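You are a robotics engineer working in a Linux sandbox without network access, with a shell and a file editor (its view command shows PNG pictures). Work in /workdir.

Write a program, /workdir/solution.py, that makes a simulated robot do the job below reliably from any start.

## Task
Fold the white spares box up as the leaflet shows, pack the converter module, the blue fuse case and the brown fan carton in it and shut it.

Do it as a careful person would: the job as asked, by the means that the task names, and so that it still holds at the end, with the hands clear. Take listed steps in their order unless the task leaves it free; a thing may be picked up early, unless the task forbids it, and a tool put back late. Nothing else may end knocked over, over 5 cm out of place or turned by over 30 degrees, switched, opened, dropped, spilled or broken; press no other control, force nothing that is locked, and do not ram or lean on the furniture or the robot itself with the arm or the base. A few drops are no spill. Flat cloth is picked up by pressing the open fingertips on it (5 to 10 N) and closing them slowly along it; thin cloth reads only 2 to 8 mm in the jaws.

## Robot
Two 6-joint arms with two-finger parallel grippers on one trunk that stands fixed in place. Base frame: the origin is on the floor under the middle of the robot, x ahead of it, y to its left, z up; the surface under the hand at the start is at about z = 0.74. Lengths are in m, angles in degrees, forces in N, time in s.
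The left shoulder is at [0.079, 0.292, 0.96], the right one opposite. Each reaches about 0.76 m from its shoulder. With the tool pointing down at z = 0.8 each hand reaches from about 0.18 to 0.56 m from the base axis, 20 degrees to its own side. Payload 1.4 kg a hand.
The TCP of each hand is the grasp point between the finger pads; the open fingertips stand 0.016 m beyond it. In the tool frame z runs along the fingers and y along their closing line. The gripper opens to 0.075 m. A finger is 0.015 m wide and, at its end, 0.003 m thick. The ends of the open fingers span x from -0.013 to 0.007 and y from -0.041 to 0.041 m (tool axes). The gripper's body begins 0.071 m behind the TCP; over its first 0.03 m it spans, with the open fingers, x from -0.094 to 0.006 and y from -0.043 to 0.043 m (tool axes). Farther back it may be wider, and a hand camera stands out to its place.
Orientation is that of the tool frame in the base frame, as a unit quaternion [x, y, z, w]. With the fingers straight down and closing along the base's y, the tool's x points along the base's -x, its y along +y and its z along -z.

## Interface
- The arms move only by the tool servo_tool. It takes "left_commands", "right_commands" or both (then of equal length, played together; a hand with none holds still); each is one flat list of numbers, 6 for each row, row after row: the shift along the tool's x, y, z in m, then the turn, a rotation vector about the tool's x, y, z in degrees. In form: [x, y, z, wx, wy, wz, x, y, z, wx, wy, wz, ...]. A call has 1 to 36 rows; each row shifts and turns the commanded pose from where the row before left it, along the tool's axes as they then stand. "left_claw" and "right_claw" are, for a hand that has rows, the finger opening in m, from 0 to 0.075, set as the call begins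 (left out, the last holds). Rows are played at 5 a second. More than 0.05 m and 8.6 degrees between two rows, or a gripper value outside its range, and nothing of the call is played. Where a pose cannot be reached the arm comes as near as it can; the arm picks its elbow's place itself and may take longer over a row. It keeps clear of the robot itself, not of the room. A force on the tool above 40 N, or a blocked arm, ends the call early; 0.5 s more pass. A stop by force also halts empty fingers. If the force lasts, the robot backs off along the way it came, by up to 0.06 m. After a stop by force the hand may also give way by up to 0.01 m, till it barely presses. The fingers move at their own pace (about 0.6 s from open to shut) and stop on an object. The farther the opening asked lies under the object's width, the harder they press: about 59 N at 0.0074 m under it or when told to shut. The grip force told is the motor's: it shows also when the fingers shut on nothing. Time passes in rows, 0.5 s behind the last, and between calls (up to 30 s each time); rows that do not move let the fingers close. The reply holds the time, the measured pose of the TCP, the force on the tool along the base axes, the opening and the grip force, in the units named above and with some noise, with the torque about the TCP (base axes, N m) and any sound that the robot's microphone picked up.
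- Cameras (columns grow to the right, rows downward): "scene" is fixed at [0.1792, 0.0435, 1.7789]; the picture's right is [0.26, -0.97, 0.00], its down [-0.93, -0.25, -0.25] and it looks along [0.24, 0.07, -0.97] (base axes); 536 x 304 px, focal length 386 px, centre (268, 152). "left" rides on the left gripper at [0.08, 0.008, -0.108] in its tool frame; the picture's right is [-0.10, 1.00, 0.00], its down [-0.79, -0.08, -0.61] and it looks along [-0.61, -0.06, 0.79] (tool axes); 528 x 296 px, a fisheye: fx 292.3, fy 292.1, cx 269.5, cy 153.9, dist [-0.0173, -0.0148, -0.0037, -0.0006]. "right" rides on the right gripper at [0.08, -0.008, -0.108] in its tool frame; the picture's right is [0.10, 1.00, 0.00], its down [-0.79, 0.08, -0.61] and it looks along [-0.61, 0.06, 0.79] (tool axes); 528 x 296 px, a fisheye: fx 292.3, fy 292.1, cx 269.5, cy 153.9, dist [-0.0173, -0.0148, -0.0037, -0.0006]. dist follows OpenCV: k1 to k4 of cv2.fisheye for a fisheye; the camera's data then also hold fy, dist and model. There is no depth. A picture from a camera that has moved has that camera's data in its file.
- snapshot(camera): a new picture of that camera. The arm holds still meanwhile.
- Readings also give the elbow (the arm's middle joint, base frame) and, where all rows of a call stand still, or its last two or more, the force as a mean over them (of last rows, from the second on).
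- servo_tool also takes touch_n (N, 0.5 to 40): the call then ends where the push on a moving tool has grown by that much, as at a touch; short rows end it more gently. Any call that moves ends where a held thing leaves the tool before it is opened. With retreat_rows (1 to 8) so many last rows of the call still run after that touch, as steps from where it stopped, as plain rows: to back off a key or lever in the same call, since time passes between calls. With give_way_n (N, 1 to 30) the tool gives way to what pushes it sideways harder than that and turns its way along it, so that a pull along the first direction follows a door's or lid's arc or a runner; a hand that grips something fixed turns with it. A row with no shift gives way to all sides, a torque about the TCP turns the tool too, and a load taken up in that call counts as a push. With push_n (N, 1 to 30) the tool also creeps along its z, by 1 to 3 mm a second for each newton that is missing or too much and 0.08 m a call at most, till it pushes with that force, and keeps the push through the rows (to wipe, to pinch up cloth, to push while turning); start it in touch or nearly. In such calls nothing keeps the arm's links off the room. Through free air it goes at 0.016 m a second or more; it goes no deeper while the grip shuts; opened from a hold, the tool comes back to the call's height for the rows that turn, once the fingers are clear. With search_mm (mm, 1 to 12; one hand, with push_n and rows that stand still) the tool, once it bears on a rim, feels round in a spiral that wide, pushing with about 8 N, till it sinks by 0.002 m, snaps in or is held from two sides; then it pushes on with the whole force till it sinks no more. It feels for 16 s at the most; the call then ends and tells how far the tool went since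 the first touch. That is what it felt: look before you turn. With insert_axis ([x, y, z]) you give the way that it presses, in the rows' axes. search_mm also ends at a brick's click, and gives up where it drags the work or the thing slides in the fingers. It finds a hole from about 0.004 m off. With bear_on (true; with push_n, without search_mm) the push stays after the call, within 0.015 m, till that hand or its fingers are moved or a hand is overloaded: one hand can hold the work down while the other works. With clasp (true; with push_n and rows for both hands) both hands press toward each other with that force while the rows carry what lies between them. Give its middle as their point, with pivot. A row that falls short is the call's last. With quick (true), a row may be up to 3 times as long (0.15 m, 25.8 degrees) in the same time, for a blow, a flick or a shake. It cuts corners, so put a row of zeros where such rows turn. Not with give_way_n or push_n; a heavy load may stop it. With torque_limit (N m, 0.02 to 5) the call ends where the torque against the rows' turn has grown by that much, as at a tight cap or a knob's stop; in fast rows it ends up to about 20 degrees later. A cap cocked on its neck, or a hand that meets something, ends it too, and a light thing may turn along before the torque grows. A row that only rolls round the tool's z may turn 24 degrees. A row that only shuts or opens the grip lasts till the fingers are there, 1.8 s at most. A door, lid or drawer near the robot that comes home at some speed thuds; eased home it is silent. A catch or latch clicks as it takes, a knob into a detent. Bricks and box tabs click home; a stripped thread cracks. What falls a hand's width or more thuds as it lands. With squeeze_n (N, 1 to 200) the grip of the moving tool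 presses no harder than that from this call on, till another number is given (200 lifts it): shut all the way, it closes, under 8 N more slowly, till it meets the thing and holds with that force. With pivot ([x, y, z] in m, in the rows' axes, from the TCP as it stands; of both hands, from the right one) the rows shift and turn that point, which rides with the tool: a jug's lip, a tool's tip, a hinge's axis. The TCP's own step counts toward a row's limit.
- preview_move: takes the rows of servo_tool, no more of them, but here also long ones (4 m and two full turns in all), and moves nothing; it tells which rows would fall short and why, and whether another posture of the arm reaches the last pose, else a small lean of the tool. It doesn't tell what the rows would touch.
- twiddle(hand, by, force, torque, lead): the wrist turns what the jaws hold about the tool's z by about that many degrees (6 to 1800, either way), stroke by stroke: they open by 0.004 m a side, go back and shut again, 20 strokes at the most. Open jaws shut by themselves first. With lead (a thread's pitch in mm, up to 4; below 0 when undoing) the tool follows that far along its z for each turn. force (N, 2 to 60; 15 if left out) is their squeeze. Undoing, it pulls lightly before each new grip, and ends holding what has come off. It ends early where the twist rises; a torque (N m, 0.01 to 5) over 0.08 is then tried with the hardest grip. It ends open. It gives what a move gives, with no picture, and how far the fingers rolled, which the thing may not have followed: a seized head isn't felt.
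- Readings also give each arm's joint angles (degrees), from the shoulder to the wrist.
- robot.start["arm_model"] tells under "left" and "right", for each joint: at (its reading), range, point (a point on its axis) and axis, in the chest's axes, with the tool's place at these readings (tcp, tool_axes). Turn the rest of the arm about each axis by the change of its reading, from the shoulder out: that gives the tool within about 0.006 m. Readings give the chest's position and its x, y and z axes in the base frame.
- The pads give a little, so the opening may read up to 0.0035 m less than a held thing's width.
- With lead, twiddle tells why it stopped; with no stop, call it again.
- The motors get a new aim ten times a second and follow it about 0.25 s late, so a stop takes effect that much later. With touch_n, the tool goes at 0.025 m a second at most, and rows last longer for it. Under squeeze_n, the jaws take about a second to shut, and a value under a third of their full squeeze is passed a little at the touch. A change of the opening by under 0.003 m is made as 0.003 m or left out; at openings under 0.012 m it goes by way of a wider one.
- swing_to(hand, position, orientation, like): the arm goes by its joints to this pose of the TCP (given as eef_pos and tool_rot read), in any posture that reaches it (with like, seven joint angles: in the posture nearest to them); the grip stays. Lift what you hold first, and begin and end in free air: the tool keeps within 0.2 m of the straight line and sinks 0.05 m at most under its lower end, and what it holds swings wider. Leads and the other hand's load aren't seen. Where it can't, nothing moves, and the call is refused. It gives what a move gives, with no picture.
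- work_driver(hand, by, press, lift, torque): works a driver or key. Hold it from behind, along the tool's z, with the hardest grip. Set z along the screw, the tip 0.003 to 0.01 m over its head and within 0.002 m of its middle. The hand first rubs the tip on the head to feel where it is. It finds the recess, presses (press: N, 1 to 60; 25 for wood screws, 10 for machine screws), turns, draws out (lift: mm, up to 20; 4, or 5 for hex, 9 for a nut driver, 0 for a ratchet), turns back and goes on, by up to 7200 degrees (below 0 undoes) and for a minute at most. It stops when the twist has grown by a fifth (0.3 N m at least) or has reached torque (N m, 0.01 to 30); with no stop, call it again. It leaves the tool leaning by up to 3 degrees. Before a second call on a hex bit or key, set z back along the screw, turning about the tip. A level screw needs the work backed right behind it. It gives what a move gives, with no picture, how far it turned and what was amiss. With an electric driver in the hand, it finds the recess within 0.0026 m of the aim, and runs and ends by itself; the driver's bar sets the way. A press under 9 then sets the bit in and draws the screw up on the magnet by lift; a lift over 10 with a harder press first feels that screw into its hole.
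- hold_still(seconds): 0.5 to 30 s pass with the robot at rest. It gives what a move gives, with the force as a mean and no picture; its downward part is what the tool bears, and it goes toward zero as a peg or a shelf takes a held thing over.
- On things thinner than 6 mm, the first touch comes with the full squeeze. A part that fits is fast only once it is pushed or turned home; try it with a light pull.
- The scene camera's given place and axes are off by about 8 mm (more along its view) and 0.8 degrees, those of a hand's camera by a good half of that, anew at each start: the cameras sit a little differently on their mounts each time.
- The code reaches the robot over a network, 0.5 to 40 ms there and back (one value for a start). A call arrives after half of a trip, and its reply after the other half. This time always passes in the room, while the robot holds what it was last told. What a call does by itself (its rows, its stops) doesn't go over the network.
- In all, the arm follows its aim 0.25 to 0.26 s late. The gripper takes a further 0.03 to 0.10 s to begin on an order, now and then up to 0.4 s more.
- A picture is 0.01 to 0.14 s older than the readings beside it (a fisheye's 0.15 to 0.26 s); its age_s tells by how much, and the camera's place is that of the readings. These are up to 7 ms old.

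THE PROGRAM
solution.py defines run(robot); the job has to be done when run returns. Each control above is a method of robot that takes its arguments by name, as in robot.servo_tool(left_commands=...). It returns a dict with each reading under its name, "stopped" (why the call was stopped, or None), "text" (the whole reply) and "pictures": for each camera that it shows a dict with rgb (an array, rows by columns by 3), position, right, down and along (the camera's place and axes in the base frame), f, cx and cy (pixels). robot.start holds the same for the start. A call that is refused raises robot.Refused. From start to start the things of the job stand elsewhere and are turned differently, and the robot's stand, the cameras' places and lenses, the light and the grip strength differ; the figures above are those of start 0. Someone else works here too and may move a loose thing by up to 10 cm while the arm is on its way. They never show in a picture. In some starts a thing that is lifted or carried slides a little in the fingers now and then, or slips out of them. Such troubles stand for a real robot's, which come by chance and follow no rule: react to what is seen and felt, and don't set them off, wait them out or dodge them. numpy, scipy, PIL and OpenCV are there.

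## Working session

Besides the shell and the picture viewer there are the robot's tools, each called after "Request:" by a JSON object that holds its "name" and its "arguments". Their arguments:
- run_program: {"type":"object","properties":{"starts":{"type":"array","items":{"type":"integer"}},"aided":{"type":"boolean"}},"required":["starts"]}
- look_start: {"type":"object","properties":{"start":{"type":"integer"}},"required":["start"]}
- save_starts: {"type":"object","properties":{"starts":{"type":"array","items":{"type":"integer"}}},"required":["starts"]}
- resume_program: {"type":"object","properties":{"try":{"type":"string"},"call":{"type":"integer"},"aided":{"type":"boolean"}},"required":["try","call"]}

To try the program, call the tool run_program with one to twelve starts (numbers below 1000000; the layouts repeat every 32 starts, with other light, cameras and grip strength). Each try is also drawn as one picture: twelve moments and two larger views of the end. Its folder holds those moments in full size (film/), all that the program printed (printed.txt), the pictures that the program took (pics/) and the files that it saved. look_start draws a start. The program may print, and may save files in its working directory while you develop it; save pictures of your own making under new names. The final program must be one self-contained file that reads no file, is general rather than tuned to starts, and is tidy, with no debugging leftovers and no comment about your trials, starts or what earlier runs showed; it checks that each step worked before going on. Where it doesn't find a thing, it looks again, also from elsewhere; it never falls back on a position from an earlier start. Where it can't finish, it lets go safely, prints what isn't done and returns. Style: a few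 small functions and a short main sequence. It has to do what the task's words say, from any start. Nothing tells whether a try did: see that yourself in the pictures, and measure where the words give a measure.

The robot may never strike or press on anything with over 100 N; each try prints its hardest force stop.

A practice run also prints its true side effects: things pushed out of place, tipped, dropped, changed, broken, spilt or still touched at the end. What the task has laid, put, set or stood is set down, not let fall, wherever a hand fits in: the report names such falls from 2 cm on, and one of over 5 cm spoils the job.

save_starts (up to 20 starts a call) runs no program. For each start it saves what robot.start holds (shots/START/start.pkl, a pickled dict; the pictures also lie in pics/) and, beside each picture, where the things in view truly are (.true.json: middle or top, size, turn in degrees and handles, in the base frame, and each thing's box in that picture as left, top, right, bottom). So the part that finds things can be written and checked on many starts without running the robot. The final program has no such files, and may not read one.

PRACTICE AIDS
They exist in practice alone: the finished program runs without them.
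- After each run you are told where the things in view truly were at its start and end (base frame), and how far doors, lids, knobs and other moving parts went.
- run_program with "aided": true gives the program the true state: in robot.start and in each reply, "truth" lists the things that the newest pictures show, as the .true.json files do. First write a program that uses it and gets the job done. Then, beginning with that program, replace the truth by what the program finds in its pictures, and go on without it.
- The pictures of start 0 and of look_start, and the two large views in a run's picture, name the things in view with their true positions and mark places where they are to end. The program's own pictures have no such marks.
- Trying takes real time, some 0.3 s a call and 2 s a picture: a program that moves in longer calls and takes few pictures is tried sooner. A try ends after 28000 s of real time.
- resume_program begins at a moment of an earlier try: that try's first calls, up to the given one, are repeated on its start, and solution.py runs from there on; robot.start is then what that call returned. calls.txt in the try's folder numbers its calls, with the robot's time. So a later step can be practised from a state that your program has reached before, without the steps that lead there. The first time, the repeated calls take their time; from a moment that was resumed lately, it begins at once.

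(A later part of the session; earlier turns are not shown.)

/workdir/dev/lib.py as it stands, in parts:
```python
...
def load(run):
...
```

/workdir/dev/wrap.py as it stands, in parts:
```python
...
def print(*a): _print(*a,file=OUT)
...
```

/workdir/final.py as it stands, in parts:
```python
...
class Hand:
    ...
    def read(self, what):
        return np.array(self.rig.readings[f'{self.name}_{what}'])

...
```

```bash
cd /workdir; cat src/h_pack.py; cat src/z_main.py
```

```text
# ---------------------------------------------------------------- packing

SLOTS = [(-35, 35), (-35, -24), (48, -8)]   # each part's place in the box
OVER_WALL = 76   # how far a part is lifted to clear the walls


def side_grip(camera, lean):
    """The tool's pose, from the middle of a part's underside, that grips it across the camera's bearing."""
    return tip_at([0, 0, 6], pointing(camera, lean), (6.5 * np.sign(lean), 0, TIP))


def holds(hand, part):
    return hand.laden and hand.gap < part.size[1] + 5


def pick_up(rig, part, leans):
    """Grip a part with one of these leans of the tool and lift it a little; gives the lean."""
    hand, lookout, tried = rig.right, pose([15, 0, -80]), []
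    options = [(camera, lean) for lean in leans for camera in range(0, 360, part.symmetry)]
    for _ in range(10):
        look_for(rig, part)
        seen = part.pose
        option = hand.choose([o for o in options if tried.count(o) < 2],
                             lambda o: [seen @ side_grip(*o) @ T for T in (np.eye(4), lookout)])
        if not option:
            drag(rig, part, free_spot(rig, part, 390, 450))
            tried.clear()
            continue
        tried.append(option)
        hand.travel(seen @ side_grip(*option) @ lookout, OPEN, over=100)
        if part.find(hand.photo(), seen[:3, 3], 20) and np.abs(to_vector(inv(seen) @ part.pose)).max() < 15:
            grip = part.pose @ side_grip(*option)
            hand.settle(raised(grip, 22), gap=part.size[1] + 20)
            hand.go(grip, step=8)
            hand.go(grip, gap=0, squeeze=25, still=6)
            hand.go(raised(grip, 30), step=12)
            if holds(hand, part):
                return option[1]
            hand.lift(50, gap=OPEN)
    raise Trouble(f"the {part.name} can't be picked up")


def put_in(rig, part, grip):
    """Carry a part over the front wall and set it down; one that is lost on the way is left where it is."""
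    hand = rig.right
    hand.travel(raised(rig.frame @ grip, OVER_WALL), over=OVER_WALL + 22)
    if holds(hand, part):
        down = rig.look(hand) @ grip
        hand.settle(raised(down, OVER_WALL - 10))
        hand.settle(raised(down, 14), step=15)
        hand.go(down, press=2, step=5, still=1)
    hand.go(hand.pose, gap=hand.gap + 11, still=3)
    hand.lift(60)


def lies_at(rig, part, slot):
    """Whether one picture shows both the box and, at its place in it, the part."""
    rig.right.travel(rig.frame @ tip_at([-55, 0, 130], pointing(180, 10)), OPEN, over=120)
    place = apply(rig.look(rig.right), [*slot, 0])
    return part.find(rig.picture, place, 110) and np.abs((inv(rig.frame) @ part.pose)[:2, 3] - slot).max() < 12


def pack(rig, part, slot):
    """Put a part in its place in the box."""
    def grip(lean):
        return pose([*slot, CARD]) @ side_grip(180, lean)

    for _ in range(4):
        ease = {lean: rig.right.ease([raised(rig.frame @ grip(lean), z) for z in (0, 90)]) for lean in (14, 24, 29, 0)}
        leans = [lean for lean in ease if ease[lean] > max(ease.values()) - 4]
        put_in(rig, part, grip(pick_up(rig, part, leans)))
        if lies_at(rig, part, slot):
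            return
    raise Trouble(f"the {part.name} doesn't get to its place in the box")


def pack_parts(rig):
    for part, slot in zip(rig.parts, SLOTS):
        pack(rig, part, slot)


# ---------------------------------------------------------------- the lid

def raise_lid(rig):
    """Pinch the flap and swing the lid upright, while the other hand holds the floor down."""
    def at(angle, gap=3):
        tilt = 0.44 * angle
        return (-204 * cos(angle) + 20 * sin(tilt) + gap / 2 * cos(tilt),
                CARD / 2 + 204 * sin(angle) + 20 * cos(tilt) - gap / 2 * sin(tilt), gap, tilt)

    hold_down(rig, (0, -10), 20, 0, 90, 15)
    cut = section(rig.left, (0, 81.5), 90, 180, [at(angle) for angle in (0, 30, 60, 90)], (25, 35, 15))
    inward, up, *_ = at(0, 40)
    cut.hover(inward, 110, 40, 0)
    cut.settle(at(0, 40), step=15)
    cut.go(at(0), gap=0, still=3)
    cut.go(*map(at, np.linspace(0, 90, 13)[1:]), step=15)
    rig.wait(25)
    cut.go(*map(at, (80, 71, 62)), step=15)
    cut.go(at(62, 50), gap=50, still=1)
    inward, up, *_ = at(62, 50)
    cut.go((inward + 25, up + 65, 50, 15))
    rig.angles.update(back=29.0, lid=12.0, flap=63.0)
    rig.left.park()
    rig.right.lift(110)
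    rig.inspect(rig.right, ('back', 11, 47), ('lid', -6, 30), at=(0, 60, 50))


def swing_lid_over(pusher):
    """The left hand gets under the lid and pushes it over while the right keeps the box from sliding."""
    rig = pusher.hand.rig
    pusher.hover(120, 270, OPEN, 10)
    pusher.go((310, 260, OPEN, 30))
    before = look_from_front(rig)
    backstop = Section(rig.right, (0, 0), -90, 180, 20)
    backstop.go((-140, 120, 3, -30), (-97, 35, 3, -45), gap=0)
    backstop.settle((-88, 35, 3, -45))
    backstop.go((-85, 35, 3, -45))
    pusher.hand.travel(pusher.pose(310, 110, OPEN, 45))
    pusher.settle((295, 85, OPEN, 45), within=3)
    pusher.follow(*[(y, z, OPEN, 45) for y, z in ((180, 85), (120, 105), (100, 108), (62, 100), (45, 90))], step=20)
    pusher.follow((36, 86, OPEN, 45), again=1)
    pusher.hand.holding = rig.wait(20)
    rig.angles.update(back=LOCKED, lid=56.0)
    backstop.go((-135, 45, 3, -40), (-150, 110, 3, -20))
    pusher.frame = pose((look_from_front(rig) - before)[:3, 3] * (1, 1, 0)) @ pusher.frame


def tuck_flap(pusher):
    """One finger lowers the lid while the other bends the flap under, behind the front wall.

    The left hand's lower finger backs the box meanwhile.
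    """
    cut = Section(pusher.hand.rig.right, (0, 0), -90, 180, 20, 'outer')
    cut.go((-130, 170, OPEN, 0))
    cut.settle((-99, 152, OPEN, 0))
    cut.follow((-99, 112, OPEN, 0), step=15)
    cut.follow((-80, 100, OPEN, 0), again=2)
    pusher.follow((30, 98, OPEN, 45), again=2)
    cut.go((-64, 94, 66, -4), gap=66, step=5)
    cut.go((-50, 89, 58, -6), gap=58, step=5, still=2)
    cut.go((-53, 77, 58, -6), (-59, 68, 58, -6), step=3, still=2)


def press_lid(rig):
    """Let go of the flap and press the lid home."""
    cut = Section(rig.right, (0, 0), -90, 180, 20)
    cut.go((-3, 72, OPEN, 3), gap=OPEN, still=2)
    cut.hand.trim = np.zeros(6)
    cut.go((-12, 62, OPEN, 8, 6), (-20, 56, OPEN, 10, 12), step=4)
    rig.wait(30)


def sign_lies_level(rig):
    """Whether the last picture shows the lid's yellow warning sign where it is on a shut box."""
    cells = grid(np.arange(-90, 91), np.arange(-70, 71), 56)
    r, g, b = rig.picture.colours(rig.picture.project(apply(rig.frame, cells)))
    sign = cells[(b < 0.58 * g) & (g > 0.8 * r) & (g > 0.4)]
    return len(sign) > 250 and np.linalg.norm(np.median(sign, axis=0)[:2] - (-56, -37)) < 8


def lid_is_shut(rig):
    sprung = dict(rig.angles, back=51.0, lid=50.0, flap=80.0)
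    for around in (0, -50, 50):
        rig.angles = dict(sprung)
        rig.left.park()
        if rig.right.view(apply(rig.frame, [0, 0, 50]), around):
            rig.angles.update(back=LOCKED, lid=LOCKED, flap=LOCKED)
            if rig.see(rig.right.photo()) and sign_lies_level(rig):
                return True
    rig.angles, rig.loose = sprung, rig.loose + branch('back')
    rig.inspect(rig.right, at=(0, -30, 20))
    return False


def shut_lid(rig):
    for _ in range(3):
        pusher = Section(rig.left, (0, 0), -90, 180, 25, 'outer')
        swing_lid_over(pusher)
        tuck_flap(pusher)
        press_lid(rig)
        rig.left.holding, rig.left.trim = False, np.zeros(6)
        pusher.go((60, 110, OPEN, 45), (110, 170, OPEN, 45))
        rig.right.lift(110)
        if lid_is_shut(rig):
            return
    raise Trouble("the lid doesn't stay shut")


# ---------------------------------------------------------------- the job

def let_go(rig):
    """Set down what a hand carries, open the fingers and draw both hands back."""
    for hand in rig.hands:
        with contextlib.suppress(Trouble, rig.robot.Refused):
            if hand.laden and hand is rig.right:
                lower = apply(hand.pose, FINGERTIP)[2] - TABLE - 6
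                hand.go(raised(hand.pose, -lower), press=2, step=8)
            hand.go(hand.pose, gap=min(hand.gap + 15, OPEN), still=3)
            hand.lift(60)
            hand.park()


STEPS = [('finding the box and the parts', survey),
         ('making room', make_room),
         ('raising the sides', fold_sides),
         ('folding the ears in', fold_ears),
         ('rolling the front wall over', fold_front),
         ("creasing the lid's wings and flap", crease_lid),
         ('raising the lid', raise_lid),
         ('packing the parts', pack_parts),
         ('shutting the lid', shut_lid)]


def run(robot):
    rig = Rig(robot)
    for done, (_, step) in enumerate(STEPS):
        try:
            step(rig)
        except (Trouble, robot.Refused) as trouble:
            let_go(rig)
            print(f"Stopped: {trouble}. Not done: {', '.join(what for what, _ in STEPS[done:])}.")
            return
    for hand in rig.hands:
        hand.park()
    print('The box is folded, packed and shut.')
```

```bash
cd /workdir; python dev/sm.py 119 2>&1 | sed -n '150,260p'; cat src/g_front.py
```

```text
119_start91 
 #29 survey t=64 S T S 
 #61 make_room t=113 sR:14 89!F40(ratchet) 22 27 125!F40(ratchet) 32 72 82 S T sL:13 20 26 31 S 73 81 82 
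 #340 fold_sides t=715 S S ebR:84 efR:84 ebL:84 efL:84 
 #428 fold_ears t=988 S S iw:7/0@461 
 #551 crease_top t=1156 
 #592 raise_front t=1213 
 #606 roll_over t=1226 612 HEARD click, click 
 #615 pinch_home t=1250 
 #619 front_stands=True t=1258 
 #637 press_roll t=1304 
 #639 front_stands=True t=1308 
 #639 fold_front t=1308 C wR:20/16@663 677!F40(ratchet) 27 32 74 97 C wL:19 26 32 73 92 fl:19 31 73 89 
 #921 crease_lid t=1935 bw:27/22@944 
 #944 raise_lid t=2001 
 #1010 pack_parts t=2098 
 #1046 swing_lid_over t=2155 
 #1063 tuck_flap t=2173 
 #1066 press_lid t=2208 
 #1077 lid_is_shut=False t=2234 1079MISS 1084MISS 
 #1117 swing_lid_over t=2303 
 #1137 tuck_flap t=2323 
 #1140 press_lid t=2359 
 #1151 lid_is_shut=False t=2382 1153MISS 1158MISS 
 #1192 swing_lid_over t=2453 
 #1210 tuck_flap t=2472 
 #1213 press_lid t=2507 1219!reach(view,travel) 1221!reach(view,travel) 1223!reach(view,travel) TROUBLE the right hand can't get to where it is needed
119_start92 
 #29 survey t=59 S Dco Dbl Dbr 
 #73 make_room t=132 T sR:10 16 24 29 S 33 44 64 228!blk(overfold) 75 S 82 T S sL:18 25 28 32 35 73 82 
 #420 fold_sides t=857 S T S ebR:83 efR:84 ebL:84 efL:84 
 #523 fold_ears t=1149 S iw:7/1@551 
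 #642 crease_top t=1309 
 #685 raise_front t=1367 
 #699 roll_over t=1380 700!left(pinch_home) 705 HEARD click, click 
 #708 pinch_home t=1400 
 #716 front_stands=True t=1413 
 #734 press_roll t=1459 
 #736 front_stands=True t=1462 
 #736 fold_front t=1462 C wR:19 27 33 74 97 C 863!F40(ratchet) wL:19 27 33 70 92 fl:20 29 C 35 76 90 
 #1059 crease_lid t=2156 bw:30/25@1083 
 #1083 raise_lid t=2224 
 #1157 pack_parts t=2330 
 #1191 swing_lid_over t=2385 
 #1206 tuck_flap t=2401 
 #1209 press_lid t=2436 
 #1214 lid_is_shut=True t=2447 
 #1214 shut_lid t=2447
119_start93 
 #29 survey t=62 S T S S 
 #70 make_room t=121 sR:12 20 25 130!F40(ratchet) 31 73 82 S T S sL:17 23 255!F40(ratchet) 29 73 81 
 #305 fold_sides t=628 S ebR:84 efR:84 ebL:85 efL:84 
 #388 fold_ears t=895 S S iw:9/5@422 478!F40(follow) 
 #522 crease_top t=1075 
 #567 raise_front t=1136 
 #581 roll_over t=1151 587 HEARD click, click 
 #590 pinch_home t=1175 
 #594 front_stands=True t=1184 
 #614 press_roll t=1232 
 #616 front_stands=True t=1235 
 #616 fold_front t=1235 C wR:14 652!F40(ratchet) 26 31 73 98 C wL:14/19@747 26 32 73 90 fl:19 30 73 90 
 #897 crease_lid t=1866 bw:27 
 #921 raise_lid t=1935 
 #989 pack_parts t=2031 
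 #1023 swing_lid_over t=2088 
 #1039 tuck_flap t=2104 
 #1042 press_lid t=2140 
 #1047 lid_is_shut=True t=2152 
 #1047 shut_lid t=2152
119_start94 
 #29 survey t=68 S T S 
 #59 make_room t=114 sR:6 83!F40(ratchet) 17 102!F40(ratchet) 20 122!F40(ratchet) 27 31 73 81 S S sL:17 25 26 31 73 81 81 
 #344 fold_sides t=736 S S ebR:84 efR:85 ebL:85 efL:83 
 #434 fold_ears t=1011 S S iw:10 522!F40(follow) 
 #569 crease_top t=1189 
 #613 raise_front t=1248 627!left(follow) 
 #628 roll_over t=1264 
 #638 pinch_home t=1290 
 #646 front_stands=False t=1303 
 #681 raise_front t=1358 694!left(follow) 
 #696 roll_over t=1374 
 #706 pinch_home t=1400 
 #714 front_stands=False t=1413 
 #747 raise_front t=1467 760!left(follow) 
 #762 roll_over t=1484 
 #772 pinch_home t=1511 
 #780 front_stands=False t=1524 
 #816 raise_front t=1580 829!left(follow) 
 #831 roll_over t=1595 
 #841 pinch_home t=1622 
 #849 front_stands=False t=1635 TROUBLE the front wall's tabs don't catch
119_start95 
 #29 survey t=64 T S T S S T S Dbr 
 #107 make_room t=193 sR:8 15 148!F40(ratchet) 26 38 74 81 82 S S sL:12 20 25 29 344!F40(fold_up,ratchet) 33 73 383!F40(overfold) 73 T S 81 
 #438 fold_sides t=887 S S ebR:84 efR:84 ebL:84 efL:84 
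 #527 fold_ears t=1162 S S iw:8/2@561 
 #652 crease_top t=1334 
 #694 raise_front t=1392 707!left(follow) 
 #709 roll_over t=1406 715 HEARD click, click 
 #718 pinch_home t=1429 
 #726 front_stands=True t=1442 
 #745 press_roll t=1489 
 #747 front_stands=True t=1493 
 #747 fold_front t=1493 C wR:11/5@775 10 C 21 30 33 74 95 C wL:1 13/5@943 16 22/17@975 29/24@991 35/29@1008 34 74 92 fl:19 29 74 91 
 #1149 crease_lid t=2396 bw:28 
 #1169 raise_lid t=2461 
 #1242 pack_parts t=2563 
 #1276 swing_lid_over t=2619 
 #1291 tuck_flap t=2635 
 #1294 press_lid t=2671 
 #1299 lid_is_shut=True t=2682 


# ---------------------------------------------------------------- the front wall and its roll

WEDGE = -58   # the tilt of the tool that gets one finger under a low panel
FRONT_CREASE, TOP_CREASE = (0, CARD / 2), (-53, CARD / 2)   # as (inward, up) from the front crease, lying flat


def lift_inner_edge(rig):
    """Crease the inner wall a little, so that a finger gets under its edge.

    The holding finger stands well in, off the narrow top, whose crease is to take the most of the bend.
    """
    for inset in (3.5, 2, 0):
        cut = Section(rig.left, (-10, inset - 134.5), -90, 180, 20)
        cut.hover(25, 90, OPEN, 0)
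        ratchet(cut, 58.8, 0, 13, 1)
        cut.review((25, 110, OPEN, 0), ('inner', 0, 30))
        if rig.angles['inner'] >= 5:
            return
    raise Trouble("the inner wall's edge doesn't come off the table")


def hold_floor(rig):
    rig.left.press_on(tip_at([-10, 35, CARD], pointing(180, 15, -90)), 22)


def wedge_under(cut):
    """Slide the outer finger under the inner wall's raised edge."""
    cut.hover(-128, 70, OPEN, WEDGE)
    cut.settle((-128, 12, OPEN, WEDGE))
    cut.follow((-120, 4, OPEN, WEDGE), (-102, 3, OPEN, WEDGE), step=5)


def draw_out(cut, *way):
    """Stop pushing and back the hand away from the front panel."""
    cut.hand.trim = np.zeros(6)
    cut.go(*[(inward, up, cut.hand.gap, WEDGE) for inward, up in way])


def crease_front(rig, cut):
    """Lift the whole front panel, so that its wall stays a little off the table."""
    hold_floor(rig)
    wedge_under(cut)
    cut.swing(FRONT_CREASE, 92, 68, OPEN, WEDGE)
    rig.wait(10)
    draw_out(cut, (-70, 60), (-135, 55), (-190, 80))
    rig.angles.update(front=32.0, top=9.0, inner=5.0)


def crease_top(rig, cut):
    """With the front wall held flat, turn the rest far over; unless that crease is the softer, the roll jams."""
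    rig.left.press_on(tip_at([-20, -114, CARD], pointing(180, 36, -90)), 22)
    rig.angles.update(front=0.0)
    wedge_under(cut)
    cut.follow((-90, 5, 50, WEDGE))
    cut.swing(TOP_CREASE, 36, 112, 32, WEDGE)
    rig.wait(30)
    draw_out(cut, (-60, 36), (-85, 25), (-135, 55), (-190, 80))
    rig.left.lift(70)
    rig.angles.update(front=10.0, top=58.0, inner=5.0)


def raise_front(cut):
    """Push the front wall upright with the outer finger."""
    cut.hand.travel(cut.pose(-150, 60, OPEN, WEDGE))
    cut.settle((-85, 12, OPEN, WEDGE))
    cut.follow((-62, 5, OPEN, WEDGE), (-45, 7, OPEN, WEDGE))
    cut.swing(FRONT_CREASE, 42, 86, OPEN, WEDGE)
    cut.hand.rig.wait(20)


def roll_over(cut):
    """While the outer finger keeps the wall upright, the inner one turns the inner wall over the ears and down."""
    cut.follow((-4, 40, 65, -45), (-4, 35, 56, -32), (-4, 30, 50, -19), (-4, 25, 41, -8), step=12)
    cut.follow((-3, 20, 29, -4), (-3, 17, 18, -3), again=2)


def pinch_home(cut):
    """Pinch the two walls together low down and rock the fingers, so that the tabs work into their slots."""
    hand = cut.hand
    hand.trim = np.zeros(6)
    cut.go((11, 16, 15, 0, 6), gap=15, still=2)
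    cut.go((8.4, 16, 10, 0, 6), gap=0, squeeze=28, still=6)
    pinched = hand.pose
    for press in (3, 10, 18, 18, 18):
        if hand.rig.clicks < 2:
            hand.go(*[pinched @ turn_about(8 * Z, Y, angle) for angle in [10, -10] * 3 + [0]], press=press)
    hand.go(pinched, still=2)
    hand.go(pinched, gap=36, still=3)
    hand.lift(90)


def front_stands(rig):
    """Whether the front wall has stayed up: no card shows over the table just outside it."""
    before, ears = dict(rig.angles, front=50.0, top=56.0, inner=30.0), branch('front ear+') + branch('front ear-')
    rig.angles.update({name: LOCKED for name in NAMES if name.startswith(('front', 'top', 'inner', 'side'))})
    rig.loose = branch('front') + ears
    rig.inspect(rig.left, at=(0, -70, 0))
    pixels = rig.picture.project(apply(rig.frame, grid(np.arange(-80, 81, 4), [-98, -102, -106], 48)))
    kinds = map_coordinates(rig.picture.kinds(1.0), [pixels[..., 1], pixels[..., 0]], order=0)
    if kinds[rig.picture.shows(pixels)].mean() < -0.5:
        rig.loose = ears
        return True
    rig.angles, rig.loose = before, branch('front')
    return False


def press_roll(rig):
    """Press the top of the rolled wall level with both open fingers; once more if the tabs haven't clicked."""
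    lookout = tip_at([0, -55, 160], pointing(90, -12))
    for y, lean, needed in ((-77, 3, True), (-74.5, 7, True), (-79.5, 7, False)):
        if needed or rig.clicks < 2:
            rig.left.press_on(tip_at([0, y, 57], pointing(90, lean)), 22, OPEN, lookout)
            rig.wait(12)
            rig.left.lift(70, still=2)


def look_from_front(rig):
    rig.right.travel(rig.frame @ tip_at([-75, -130, 165], pointing(180, 15, 110)), OPEN)
    return rig.look(rig.right)


def roll_front(rig):
    rig.loose = branch('front')
    for _ in range(4):
        hold_floor(rig)
        look_from_front(rig)
        outer, inner = (Section(rig.right, (-10, -81.5), -90, 180, 20, finger) for finger in ('outer', 'inner'))
        rig.clicks = 0
        raise_front(outer)
        roll_over(outer)
        pinch_home(inner)
        if front_stands(rig):
            press_roll(rig)
            if front_stands(rig):
                return
    raise Trouble("the front wall's tabs don't catch")


def fold_front(rig):
    shift_box(rig, max(400, rig.table.edge + 55), 176)
    lift_inner_edge(rig)
    cut = Section(rig.right, (-10, -81.5), -90, 180, 20, 'outer')
    crease_front(rig, cut)
    crease_top(rig, cut)
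    roll_front(rig)
```

```bash
cd /workdir; cat dev/lb.py; cat dev/lw.py; cat dev/full.py | head -80; ls runs/119_start89 | head -30; diff <(cat v/bundle_116.py) <(cat src/*.py) | head -120
```

```text
"""lb.py run first last hand [keys]: fingertips in the TRUE box frame (corrected by the first line's error), compact"""
exec(open('/workdir/dev/lib.py').read())
run,a,b,h=sys.argv[1],int(sys.argv[2]),int(sys.argv[3]),sys.argv[4]; keys=sys.argv[5:]; k=int(h=='r'); nm=('left','right')[k]; last=None
for l in pickle.load(open(glob.glob('/workdir/runs/%s*/log.pkl'%run)[0],'rb'))['log']:
    if a<=l['n']<=b and 'clock' in l['r']:
        r=l['r']; g=1000*r[nm+'_finger_gap']; T=inv(l['frame'])@l['poses'][k]; t=apply(T,[[0,g/2,TIP],[0,-g/2,TIP]])
        i=lambda v:' '.join('%d'%round(x) for x in v); B=inv(l['frame'])@tframe(l['box'])
        s='[%s|%s] F(%s) box(%s)%s '%(i(t[0][1:]),i(t[1][1:]),i(r[nm+'_force'][1:]),i(place_of(B)),' T%d'%l['box']['tilt'] if l['box'].get('tilt') else '')+' '.join('%s%.0f'%(x,l['ang'][x]) for x in keys if x in l['ang'])
        key=(np.round(t[:,1:]/3).tolist(),[round(l['ang'].get(x,0)/2) for x in keys])
        if key!=last: print(l['n'],s)
        last=key
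"""lw.py run first last hand: fingertip in the world"""
exec(open('/workdir/dev/lib.py').read())
run,a,b,h=sys.argv[1],int(sys.argv[2]),int(sys.argv[3]),sys.argv[4]; k=int(h=='r'); nm=('left','right')[k]
for l in pickle.load(open(glob.glob('/workdir/runs/%s*/log.pkl'%run)[0],'rb'))['log']:
    if a<=l['n']<=b and 'clock' in l['r']:
        r=l['r']; T=l['poses'][k]; i=lambda v:' '.join('%d'%round(x) for x in v)
        print(l['n'],[f for f in l['by'] if f not in('call','play','go','<module>','wait','act')][-1][:6],'[%s]'%i(apply(T,FINGERTIP)-TABLE*Z),'g%.0f'%(1000*r[nm+'_finger_gap']),'z(%s)'%i(T[:2,2]*57.3),'F(%s)'%i(r[nm+'_force']),'lead(%s)'%i(l['cmds'][k][:3,3]-1000*np.array(r[nm+'_eef_pos'])),'STOP' if r.get('stopped') else '')
exec(open('/workdir/dev/wrap.py').read())
def main(robot):
    rig=Rig(robot); steps(rig)
calls.txt
film
film.png
log.pkl
out.txt
pics
printed.txt
solution.py
state_1016.pkl
state_1033.pkl
state_1036.pkl
state_1047.pkl
state_1089.pkl
state_1105.pkl
state_1108.pkl
state_1119.pkl
state_1170.pkl
state_1186.pkl
state_1189.pkl
state_1200.pkl
state_29.pkl
state_320.pkl
state_403.pkl
state_515.pkl
state_553.pkl
state_567.pkl
state_577.pkl
state_581.pkl
state_599.pkl
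state_601.pkl
364a365,366
> 
> 
477d478
< 
1290c1291
<     for _ in range(14):
---
>     for _ in range(16):
1302c1303,1306
<         slack = 1.8 if rig.angles[name] > angle + 2 else 0.8
---
>         risen = rig.angles[name] > angle + 2
>         slack = 1.8 if risen else 0.8
>         if not risen and rig.angles[name] < 16:
>             rig.angles[name] = 0.0   # so low a panel is hard to tell from a flat one
1374,1376c1378,1383
<     """Crease the inner wall a little, so that a finger gets under its edge."""
<     cut = Section(rig.left, (-10, -134.5), -90, 180, 20)
<     for _ in range(3):
---
>     """Crease the inner wall a little, so that a finger gets under its edge.
> 
>     The holding finger stands well in, off the narrow top, whose crease is to take the most of the bend.
>     """
>     for inset in (3.5, 2, 0):
>         cut = Section(rig.left, (-10, inset - 134.5), -90, 180, 20)
1471,1477c1478,1484
<     """Press the top of the rolled wall with both open fingers, till both tabs have clicked."""
<     for y in (-77, -74.5, -79.5):
<         rig.left.press_on(tip_at([0, y, 57], pointing(90, 3)), 22, OPEN, tip_at([0, -55, 160], pointing(90, -12)))
<         rig.wait(12)
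<         rig.left.lift(70, still=2)
<         if rig.clicks >= 2:
<             return
---
>     """Press the top of the rolled wall level with both open fingers; once more if the tabs haven't clicked."""
>     lookout = tip_at([0, -55, 160], pointing(90, -12))
>     for y, lean, needed in ((-77, 3, True), (-74.5, 7, True), (-79.5, 7, False)):
>         if needed or rig.clicks < 2:
>             rig.left.press_on(tip_at([0, y, 57], pointing(90, lean)), 22, OPEN, lookout)
>             rig.wait(12)
>             rig.left.lift(70, still=2)
```

```bash
cd /workdir; python - <<'E'
exec(open('/workdir/dev/lib.py').read())
l=pickle.load(open('runs/119_start89/log.pkl','rb'))['log']
print(l[1000]['ang'])
E
for s in 89:980:1040 91:1010:1070 88:1036:1095; do IFS=: read a b c <<< $s; echo == $a; python dev/lb.py 119_start$a $b $c r back lid flap wt | tail -32; done
```

```text
{'fl': 57.8, 'wL': 97.0, 'lid': 23.1, 'efL': 89.6, 'wR': 92.4, 'iw': 86.9, 'wt': 92.3, 'bw': 36.9, 'fw': 89.5, 'sR': 89.4, 'efR': 89.6}
== 89
991 [-88 35|-88 35] F(0 1) box(5 5 1) wt92
992 [-88 35|-88 35] F(0 0) box(5 5 1) lid16 wt92
999 [-88 35|-88 35] F(0 0) box(5 5 1) lid20 wt92
1000 [-88 35|-88 35] F(-1 1) box(5 5 1) lid22 wt92
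1001 [-88 35|-88 35] F(-1 0) box(5 5 1) lid23 wt92
1003 [-88 35|-88 35] F(0 0) box(5 1 0) lid25 wt92
1004 [-88 35|-88 35] F(0 0) box(5 1 0) lid29 wt92
1005 [-88 35|-88 35] F(0 0) box(5 1 0) lid31 wt92
1007 [-88 35|-88 35] F(-1 1) box(5 1 0) lid34 wt92
1009 [-88 35|-88 35] F(0 0) box(5 1 0) lid36 wt92
1010 [-88 35|-88 35] F(0 0) box(5 1 0) lid42 wt92
1011 [-88 35|-88 35] F(-1 1) box(6 1 0) lid48 wt92
1014 [-150 109|-150 109] F(-2 -1) box(6 1 0) lid48 wt92
1015 [-94 177|-167 159] F(0 0) box(6 1 0) lid49 wt92
1017 [-57 173|-131 173] F(1 0) box(6 4 0) lid49 wt92
1018 [-28 156|-103 156] F(-4 -1) box(6 4 0) lid50 wt92
1019 [-24 153|-99 153] F(0 0) box(6 4 0) lid49 wt92
1020 [-21 146|-95 146] F(0 1) box(6 4 0) lid50 wt92
1021 [-21 130|-95 129] F(0 2) box(6 4 0) lid55 wt92
1022 [-22 116|-97 115] F(0 3) box(6 4 0) lid61 wt92
1023 [-21 106|-95 106] F(-2 1) box(6 5 0) lid66 wt92
1024 [-13 106|-87 106] F(-3 1) box(6 5 0) lid64 wt92
1025 [-7 102|-82 103] F(-3 2) box(6 5 0) lid65 wt92
1026 [-4 103|-79 103] F(-1 0) box(6 5 0) lid65 wt92
1031 [-2 97|-68 94] F(-1 0) box(6 5 1) lid72 wt92
1032 [-3 95|-61 91] F(-1 3) box(6 6 0) lid74 wt92
1033 [-5 86|-63 82] F(-2 8) box(6 6 1) lid78 wt92
1034 [-1 75|-75 78] F(-1 1) box(6 6 1) lid81 wt92
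1035 [-6 62|-80 71] F(1 10) box(6 6 1) lid87 wt92
1036 [-7 60|-81 69] F(1 10) box(6 6 1) lid88 wt92
1038 [-7 167|-81 176] F(-2 0) box(6 6 1) lid56 wt92
1040 [-76 153|-128 153] F(1 1) box(6 6 1) lid53 wt92
== 91
1022 [-88 36|-88 36] F(-1 0) box(1 -1 1) wt89
1023 [-88 36|-88 36] F(-1 0) box(1 -1 1) lid17 wt89
1028 [-88 36|-88 36] F(0 0) box(1 -1 1) lid19 wt89
1029 [-88 36|-88 36] F(0 1) box(1 -1 1) lid22 wt89
1030 [-88 36|-88 36] F(0 0) box(1 -2 1) lid24 wt89
1031 [-88 36|-88 36] F(0 1) box(1 -2 1) lid26 wt89
1033 [-88 36|-88 36] F(0 1) box(2 -7 1) lid28 wt89
1034 [-88 36|-88 36] F(-1 1) box(2 -7 1) lid32 wt89
1035 [-88 36|-88 36] F(-1 0) box(2 -7 1) lid34 wt89
1039 [-88 36|-88 36] F(-1 0) box(2 -7 1) lid39 wt89
1040 [-88 36|-88 36] F(-1 0) box(2 -7 1) lid45 wt89
1041 [-88 36|-88 36] F(-1 1) box(2 -7 1) lid51 wt89
1042 [-88 36|-88 36] F(0 0) box(2 -7 1) lid52 wt89
1044 [-154 105|-154 105] F(0 -1) box(2 -7 1) lid53 wt89
1045 [-97 176|-170 158] F(0 1) box(2 -7 1) lid53 wt89
1047 [-58 174|-133 174] F(0 0) box(3 -3 1) lid53 wt89
1048 [-28 156|-103 155] F(-3 -1) box(3 -3 1) lid53 wt89
1049 [-24 155|-99 155] F(-3 -1) box(3 -3 1) lid53 wt89
1050 [-23 145|-98 145] F(0 1) box(3 -3 0) lid53 wt89
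1051 [-22 131|-97 131] F(0 2) box(3 -3 0) lid56 wt89
1052 [-23 118|-98 118] F(0 2) box(3 -3 0) lid62 wt89
1053 [-19 109|-94 109] F(0 2) box(3 -3 0) lid65 wt89
1054 [-13 104|-88 105] F(-2 1) box(3 -3 0) lid66 wt89
1055 [-6 103|-81 103] F(-2 0) box(3 -3 1) lid66 wt89
1061 [-2 97|-68 94] F(1 2) box(3 -3 0) lid74 wt89
1062 [-4 95|-62 92] F(-3 3) box(3 -3 0) lid75 wt89
1063 [-5 89|-63 84] F(-2 8) box(3 -2 0) lid78 wt89
1064 [-1 76|-76 79] F(-3 1) box(3 -2 0) lid82 wt89
1065 [-6 64|-80 73] F(1 12) box(3 -2 0) lid87 wt89
1068 [-7 170|-82 178] F(-1 -1) box(3 -3 0) lid56 wt89
1069 [-7 171|-82 179] F(0 0) box(3 -3 0) lid56 wt89
1070 [-76 154|-131 154] F(0 0) box(3 -3 0) lid53 wt89
== 88
1045 [-88 36|-88 36] F(-2 1) box(7 2 0) wt89
1046 [-88 37|-88 37] F(0 0) box(7 2 0) lid14 wt89
1052 [-87 37|-87 37] F(0 0) box(7 2 0) lid16 wt89
1053 [-87 37|-87 37] F(0 0) box(7 0 0) lid19 wt89
1054 [-87 37|-87 37] F(-1 0) box(7 0 0) lid21 wt89
1055 [-87 37|-87 37] F(-1 0) box(7 0 0) lid22 wt89
1056 [-87 37|-87 37] F(-1 1) box(7 0 0) lid23 wt89
1058 [-88 37|-88 37] F(-2 0) box(7 0 0) lid28 wt89
1059 [-87 37|-87 37] F(-2 1) box(7 0 0) lid29 wt89
1063 [-88 36|-88 36] F(-1 0) box(9 0 -1) lid43 wt89
1064 [-88 36|-88 36] F(-1 1) box(9 0 -1) lid49 wt89
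1065 [-88 36|-88 36] F(0 1) box(9 0 -1) lid54 wt89
1066 [-88 36|-88 36] F(-2 0) box(9 0 -1) lid56 wt89
1068 [-150 108|-150 108] F(0 -1) box(9 -3 -1) lid55 wt89
1069 [-94 178|-166 160] F(0 0) box(8 -4 -1) lid55 wt89
1071 [-56 174|-131 175] F(1 0) box(7 1 0) lid55 wt89
1072 [-25 157|-100 157] F(-2 -2) box(7 1 0) lid55 wt89
1074 [-22 154|-97 154] F(1 0) box(7 1 0) lid55 wt89
1075 [-23 154|-98 154] F(-1 0) box(7 1 0) lid55 wt89
1076 [-21 144|-96 144] F(-2 0) box(7 1 0) lid55 wt89
1077 [-24 129|-99 128] F(2 1) box(7 0 0) lid55 wt89
1078 [-23 118|-98 118] F(2 2) box(7 1 0) lid59 wt89
1079 [-21 108|-96 108] F(-2 2) box(7 1 0) lid64 wt89
1080 [-12 106|-87 106] F(-3 0) box(7 1 0) lid63 wt89
1081 [-7 103|-82 103] F(-2 0) box(7 1 0) lid64 wt89
1086 [-5 103|-80 103] F(-2 2) box(7 1 0) lid63 wt89
1088 [-4 98|-70 95] F(-1 2) box(8 -1 -1) lid68 wt89
1089 [-3 96|-61 93] F(-2 2) box(8 -1 -1) lid70 wt89
1090 [-7 80|-65 75] F(-1 3) box(8 0 -1) lid80 wt89
1091 [0 75|-75 78] F(-1 2) box(8 0 -1) lid82 wt89
1092 [-10 53|-85 64] F(1 8) box(7 0 -1) lid92 wt89
1095 [-11 158|-85 169] F(-1 -1) box(8 -1 -1) lid92 wt89
```

```bash
cd /workdir; for s in 89:1016:1040 91:1046:1070 88:1070:1095 85:1171:1193 92:1191:1211 93:1023:1044; do IFS=: read a b c <<< $s; echo == $a; python dev/lb.py 119_start$a $b $c r bw lid fl wL wR | tail -10; done; cat runs/119_start90/out.txt | tail -30
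```

```text
== 89
1031 [-2 97|-68 94] F(-1 0) box(6 5 1) bw86 lid72 fl82 wL97 wR92
1032 [-3 95|-61 91] F(-1 3) box(6 6 0) bw86 lid74 fl92 wL97 wR92
1033 [-5 86|-63 82] F(-2 8) box(6 6 1) bw86 lid78 fl91 wL96
1034 [-1 75|-75 78] F(-1 1) box(6 6 1) bw89 lid81 fl66 wR92
1035 [-6 62|-80 71] F(1 10) box(6 6 1) bw90 lid87 fl28 wR92
1036 [-7 60|-81 69] F(1 10) box(6 6 1) bw90 lid88 fl14 wR92
1037 [-7 60|-81 69] F(1 12) box(6 6 1) lid88 fl13 wL96 wR92
1038 [-7 167|-81 176] F(-2 0) box(6 6 1) bw78 lid56 fl40 wL96 wR92
1039 [-7 167|-81 177] F(0 -1) box(6 6 1) lid56 fl40 wL96 wR92
1040 [-76 153|-128 153] F(1 1) box(6 6 1) lid53 fl41 wL96
== 91
1061 [-2 97|-68 94] F(1 2) box(3 -3 0) bw86 lid74 fl78 wR91
1062 [-4 95|-62 92] F(-3 3) box(3 -3 0) bw86 lid75 fl90 wR91
1063 [-5 89|-63 84] F(-2 8) box(3 -2 0) bw86 lid78 fl92 wR91
1064 [-1 76|-76 79] F(-3 1) box(3 -2 0) bw90 lid82 fl63 wR91
1065 [-6 64|-80 73] F(1 12) box(3 -2 0) bw90 lid87 fl25 wR91
1066 [-6 63|-81 71] F(1 11) box(3 -2 0) bw90 lid88 fl8 wR91
1067 [-6 63|-81 71] F(2 11) box(3 -2 0) lid88 fl6 wL91 wR91
1068 [-7 170|-82 178] F(-1 -1) box(3 -3 0) bw77 lid56 fl33 wL91 wR91
1069 [-7 171|-82 179] F(0 0) box(3 -3 0) lid56 fl33 wL91 wR91
1070 [-76 154|-131 154] F(0 0) box(3 -3 0) lid53 fl34 wL91
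== 88
1083 [-5 103|-80 103] F(-2 1) box(7 1 0) bw90 lid64 fl72 wL93 wR91
1085 [-5 103|-80 103] F(-2 1) box(7 1 0) bw90 lid63 fl73 wL93 wR91
1086 [-5 103|-80 103] F(-2 2) box(7 1 0) bw90 lid63 fl74 wL93 wR91
1088 [-4 98|-70 95] F(-1 2) box(8 -1 -1) bw88 lid68 fl92 wL93 wR91
1089 [-3 96|-61 93] F(-2 2) box(8 -1 -1) bw86 lid70 fl106 wL93 wR91
1090 [-7 80|-65 75] F(-1 3) box(8 0 -1) bw86 lid80 fl104 wR91
1091 [0 75|-75 78] F(-1 2) box(8 0 -1) bw87 lid82 fl93 wR91
1092 [-10 53|-85 64] F(1 8) box(7 0 -1) bw90 lid92 fl88 wL92
1094 [-10 53|-85 64] F(1 9) box(8 -1 -1) lid92 fl88 wL92 wR91
1095 [-11 158|-85 169] F(-1 -1) box(8 -1 -1) bw88 lid92 fl88 wL92
== 85
1181 [-7 102|-81 102] F(1 2) box(3 -7 0) bw90 lid65 fl67 wL96 wR91
1182 [-7 101|-81 102] F(0 1) box(2 -9 0) bw90 lid64 fl71 wL96 wR91
1186 [-4 96|-70 94] F(0 2) box(2 -9 0) bw89 lid69 fl87 wL96 wR91
1187 [-4 94|-63 91] F(-2 2) box(2 -9 0) bw88 lid70 fl104 wL96 wR91
1188 [-7 78|-65 74] F(-2 3) box(3 -9 0) bw87 lid81 fl101 wL96
1189 [0 76|-74 79] F(-1 1) box(3 -9 0) bw87 lid82 fl93 wL96
1190 [-11 54|-85 65] F(-1 10) box(2 -9 0) bw90 lid92 fl88 wL96
1191 [-12 54|-86 65] F(0 10) box(2 -9 0) bw90 lid92 fl88 wL96
1192 [-12 54|-86 65] F(0 9) box(2 -9 0) lid92 fl88 wL96 wR91
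1193 [-12 157|-85 169] F(-1 -1) box(2 -9 0) bw88 lid92 fl88 wL96
== 92
1198 [-12 108|-87 108] F(-2 2) box(12 4 1) bw90 lid63 fl62 wL92 wR90
1199 [-6 103|-80 103] F(-2 0) box(12 4 1) bw88 lid65 fl69 wL92 wR90
1200 [-6 103|-80 103] F(-3 0) box(11 5 1) bw89 lid64 fl70 wL92 wR90
1204 [-4 97|-70 95] F(0 2) box(12 4 1) bw88 lid68 fl86 wL92 wR90
1205 [-4 96|-62 93] F(-2 2) box(12 4 1) bw88 lid70 fl103 wL92 wR90
1206 [-8 78|-66 74] F(-2 3) box(12 5 1) bw87 lid81 fl100 wL92
1207 [0 76|-75 79] F(-1 1) box(12 5 1) bw87 lid82 fl93 wL92
1208 [-11 52|-85 63] F(1 10) box(11 5 0) bw90 lid92 fl88 wL92
1210 [-11 52|-85 63] F(1 9) box(11 4 1) lid92 fl88 wL92 wR90
1211 [-10 158|-85 169] F(-2 -1) box(11 4 1) bw88 lid92 fl88 wL92
== 93
1032 [-6 102|-81 102] F(-2 1) box(3 -8 -1) bw90 lid65 fl68 wL90 wR93
1035 [-6 102|-81 102] F(-1 1) box(3 -8 -1) bw90 lid64 fl69 wL90 wR93
1037 [-5 96|-71 94] F(0 3) box(3 -8 -1) bw90 lid68 fl86 wL90 wR93
1038 [-4 95|-62 92] F(-2 1) box(3 -8 -1) bw88 lid70 fl100 wL90 wR93
1039 [-8 77|-66 73] F(-1 2) box(3 -8 -1) bw87 lid83 fl97 wR93
1040 [0 74|-75 77] F(-2 2) box(3 -8 -1) bw87 lid84 fl92 wR93
1041 [-14 54|-88 65] F(-2 11) box(2 -8 -1) bw90 lid92 fl88 wL90
1042 [-13 55|-88 65] F(1 10) box(2 -9 -1) bw90 lid92 fl88 wL90
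1043 [-13 55|-87 65] F(0 10) box(2 -9 -1) lid92 fl88 wL90 wR93
1044 [-14 160|-89 172] F(4 0) box(2 -9 -1) bw88 lid92 fl88 wL90
649 HEARD click, click
## 652 pinch_home t=1289 real 1277 efL 90 sL 89 ebR 84 ebL 83 fw 90 wt 81 sR 89 iw 98 efR 90
## 656 front_stands=True t=1298 real 1289 efL 90 sL 89 ebR 84 ebL 83 fw 90 wt 81 sR 89 iw 98 efR 90
## 676 press_roll t=1345 real 1327 efL 90 sL 89 ebR 84 ebL 83 fw 90 wt 92 sR 89 iw 88 efR 90
## 678 front_stands=True t=1348 real 1331 efL 90 sL 89 ebR 84 ebL 83 fw 90 wt 92 sR 89 iw 88 efR 90
## 678 fold_front t=1348 real 1331 efL 90 sL 89 ebR 84 ebL 83 fw 90 wt 92 sR 89 iw 88 efR 90
678 carry [399. 187.  -3.] [385  50   0]
702 l see [(119, 0.95)] [388  52  -1] e[ 7  1 -1  1] wR 15/18
720 l see [(155, 0.97)] [383  49   1] e[ 8  2 -1  1] wR 29/28
740 l see [(148, 0.98)] [378  44   2] e[ 8  1 -2  0] wR 36/36
759 l see [(114, 0.95)] [379  46   2] e[8 1 0 1] wR 70/70
787 l see [(151, 0.82)] [380  46   2] e[ 9  2 -1  1] wR 100/100
787 carry [380.  46.   2.] [420  50   0]
812 l see [(174, 0.97)] [423  52  -1] e[ 9  7 -3  1] wL 21/18
828 l see [(168, 0.97)] [427  50  -2] e[ 9  7 -3  1] wL 28/26
845 l see [(170, 0.98)] [430  47  -3] e[ 9  8 -3  1] wL 33/31
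864 l see [(170, 0.97)] [432  44  -4] e[10  8 -3  1] wL 37/34
881 l see [(170, 0.98)] [433  42  -4] e[ 9  8 -3  2] wL 41/38
901 l see [(170, 0.98)] [430  43  -4] e[ 9  8 -2  1] wL 75/74
928 l see [(208, 0.95)] [429  41  -5] e[ 8  6 -3  0] wL 95/97
928 carry [429.  41.  -5.] [415  50   0]
956 l see [(170, 0.96)] [420  51   0] e[10  2  0  1] fl 22/21
973 l see [(163, 0.95)] [421  39   0] e[11  2  0  1] fl 31/31
993 l see [(172, 0.96)] [425  40   0] e[11  2  0  1] fl 73/74
1017 l see [(221, 0.97)] [425  42   0] e[11  4  0  2] fl 91/92
## 1017 crease_lid t=2063 real 2150 fl 92 wR 96 wL 97 efL 90 sL 89 ebR 82 ebL 82 fw 90 wt 90 sR 89 iw 90 efR 90
1040 r see [(184, 0.94)] [419  36  -1] e[ 3  1 -1  0] bw 27/25
## 1040 raise_lid t=2129 real 2242 fl 58 lid 15 wR 96 wL 97 efL 90 sL 89 bw 25 ebR 84 ebL 84 fw 90 wt 91 sR 89 iw 89 efR 90
1096 STOP stopped in row 7 (right hand): the held thing left the tool ['put_in:1563', 'travel:680', 'play:640']
TROUBLE the brown fan carton is not to be found
```

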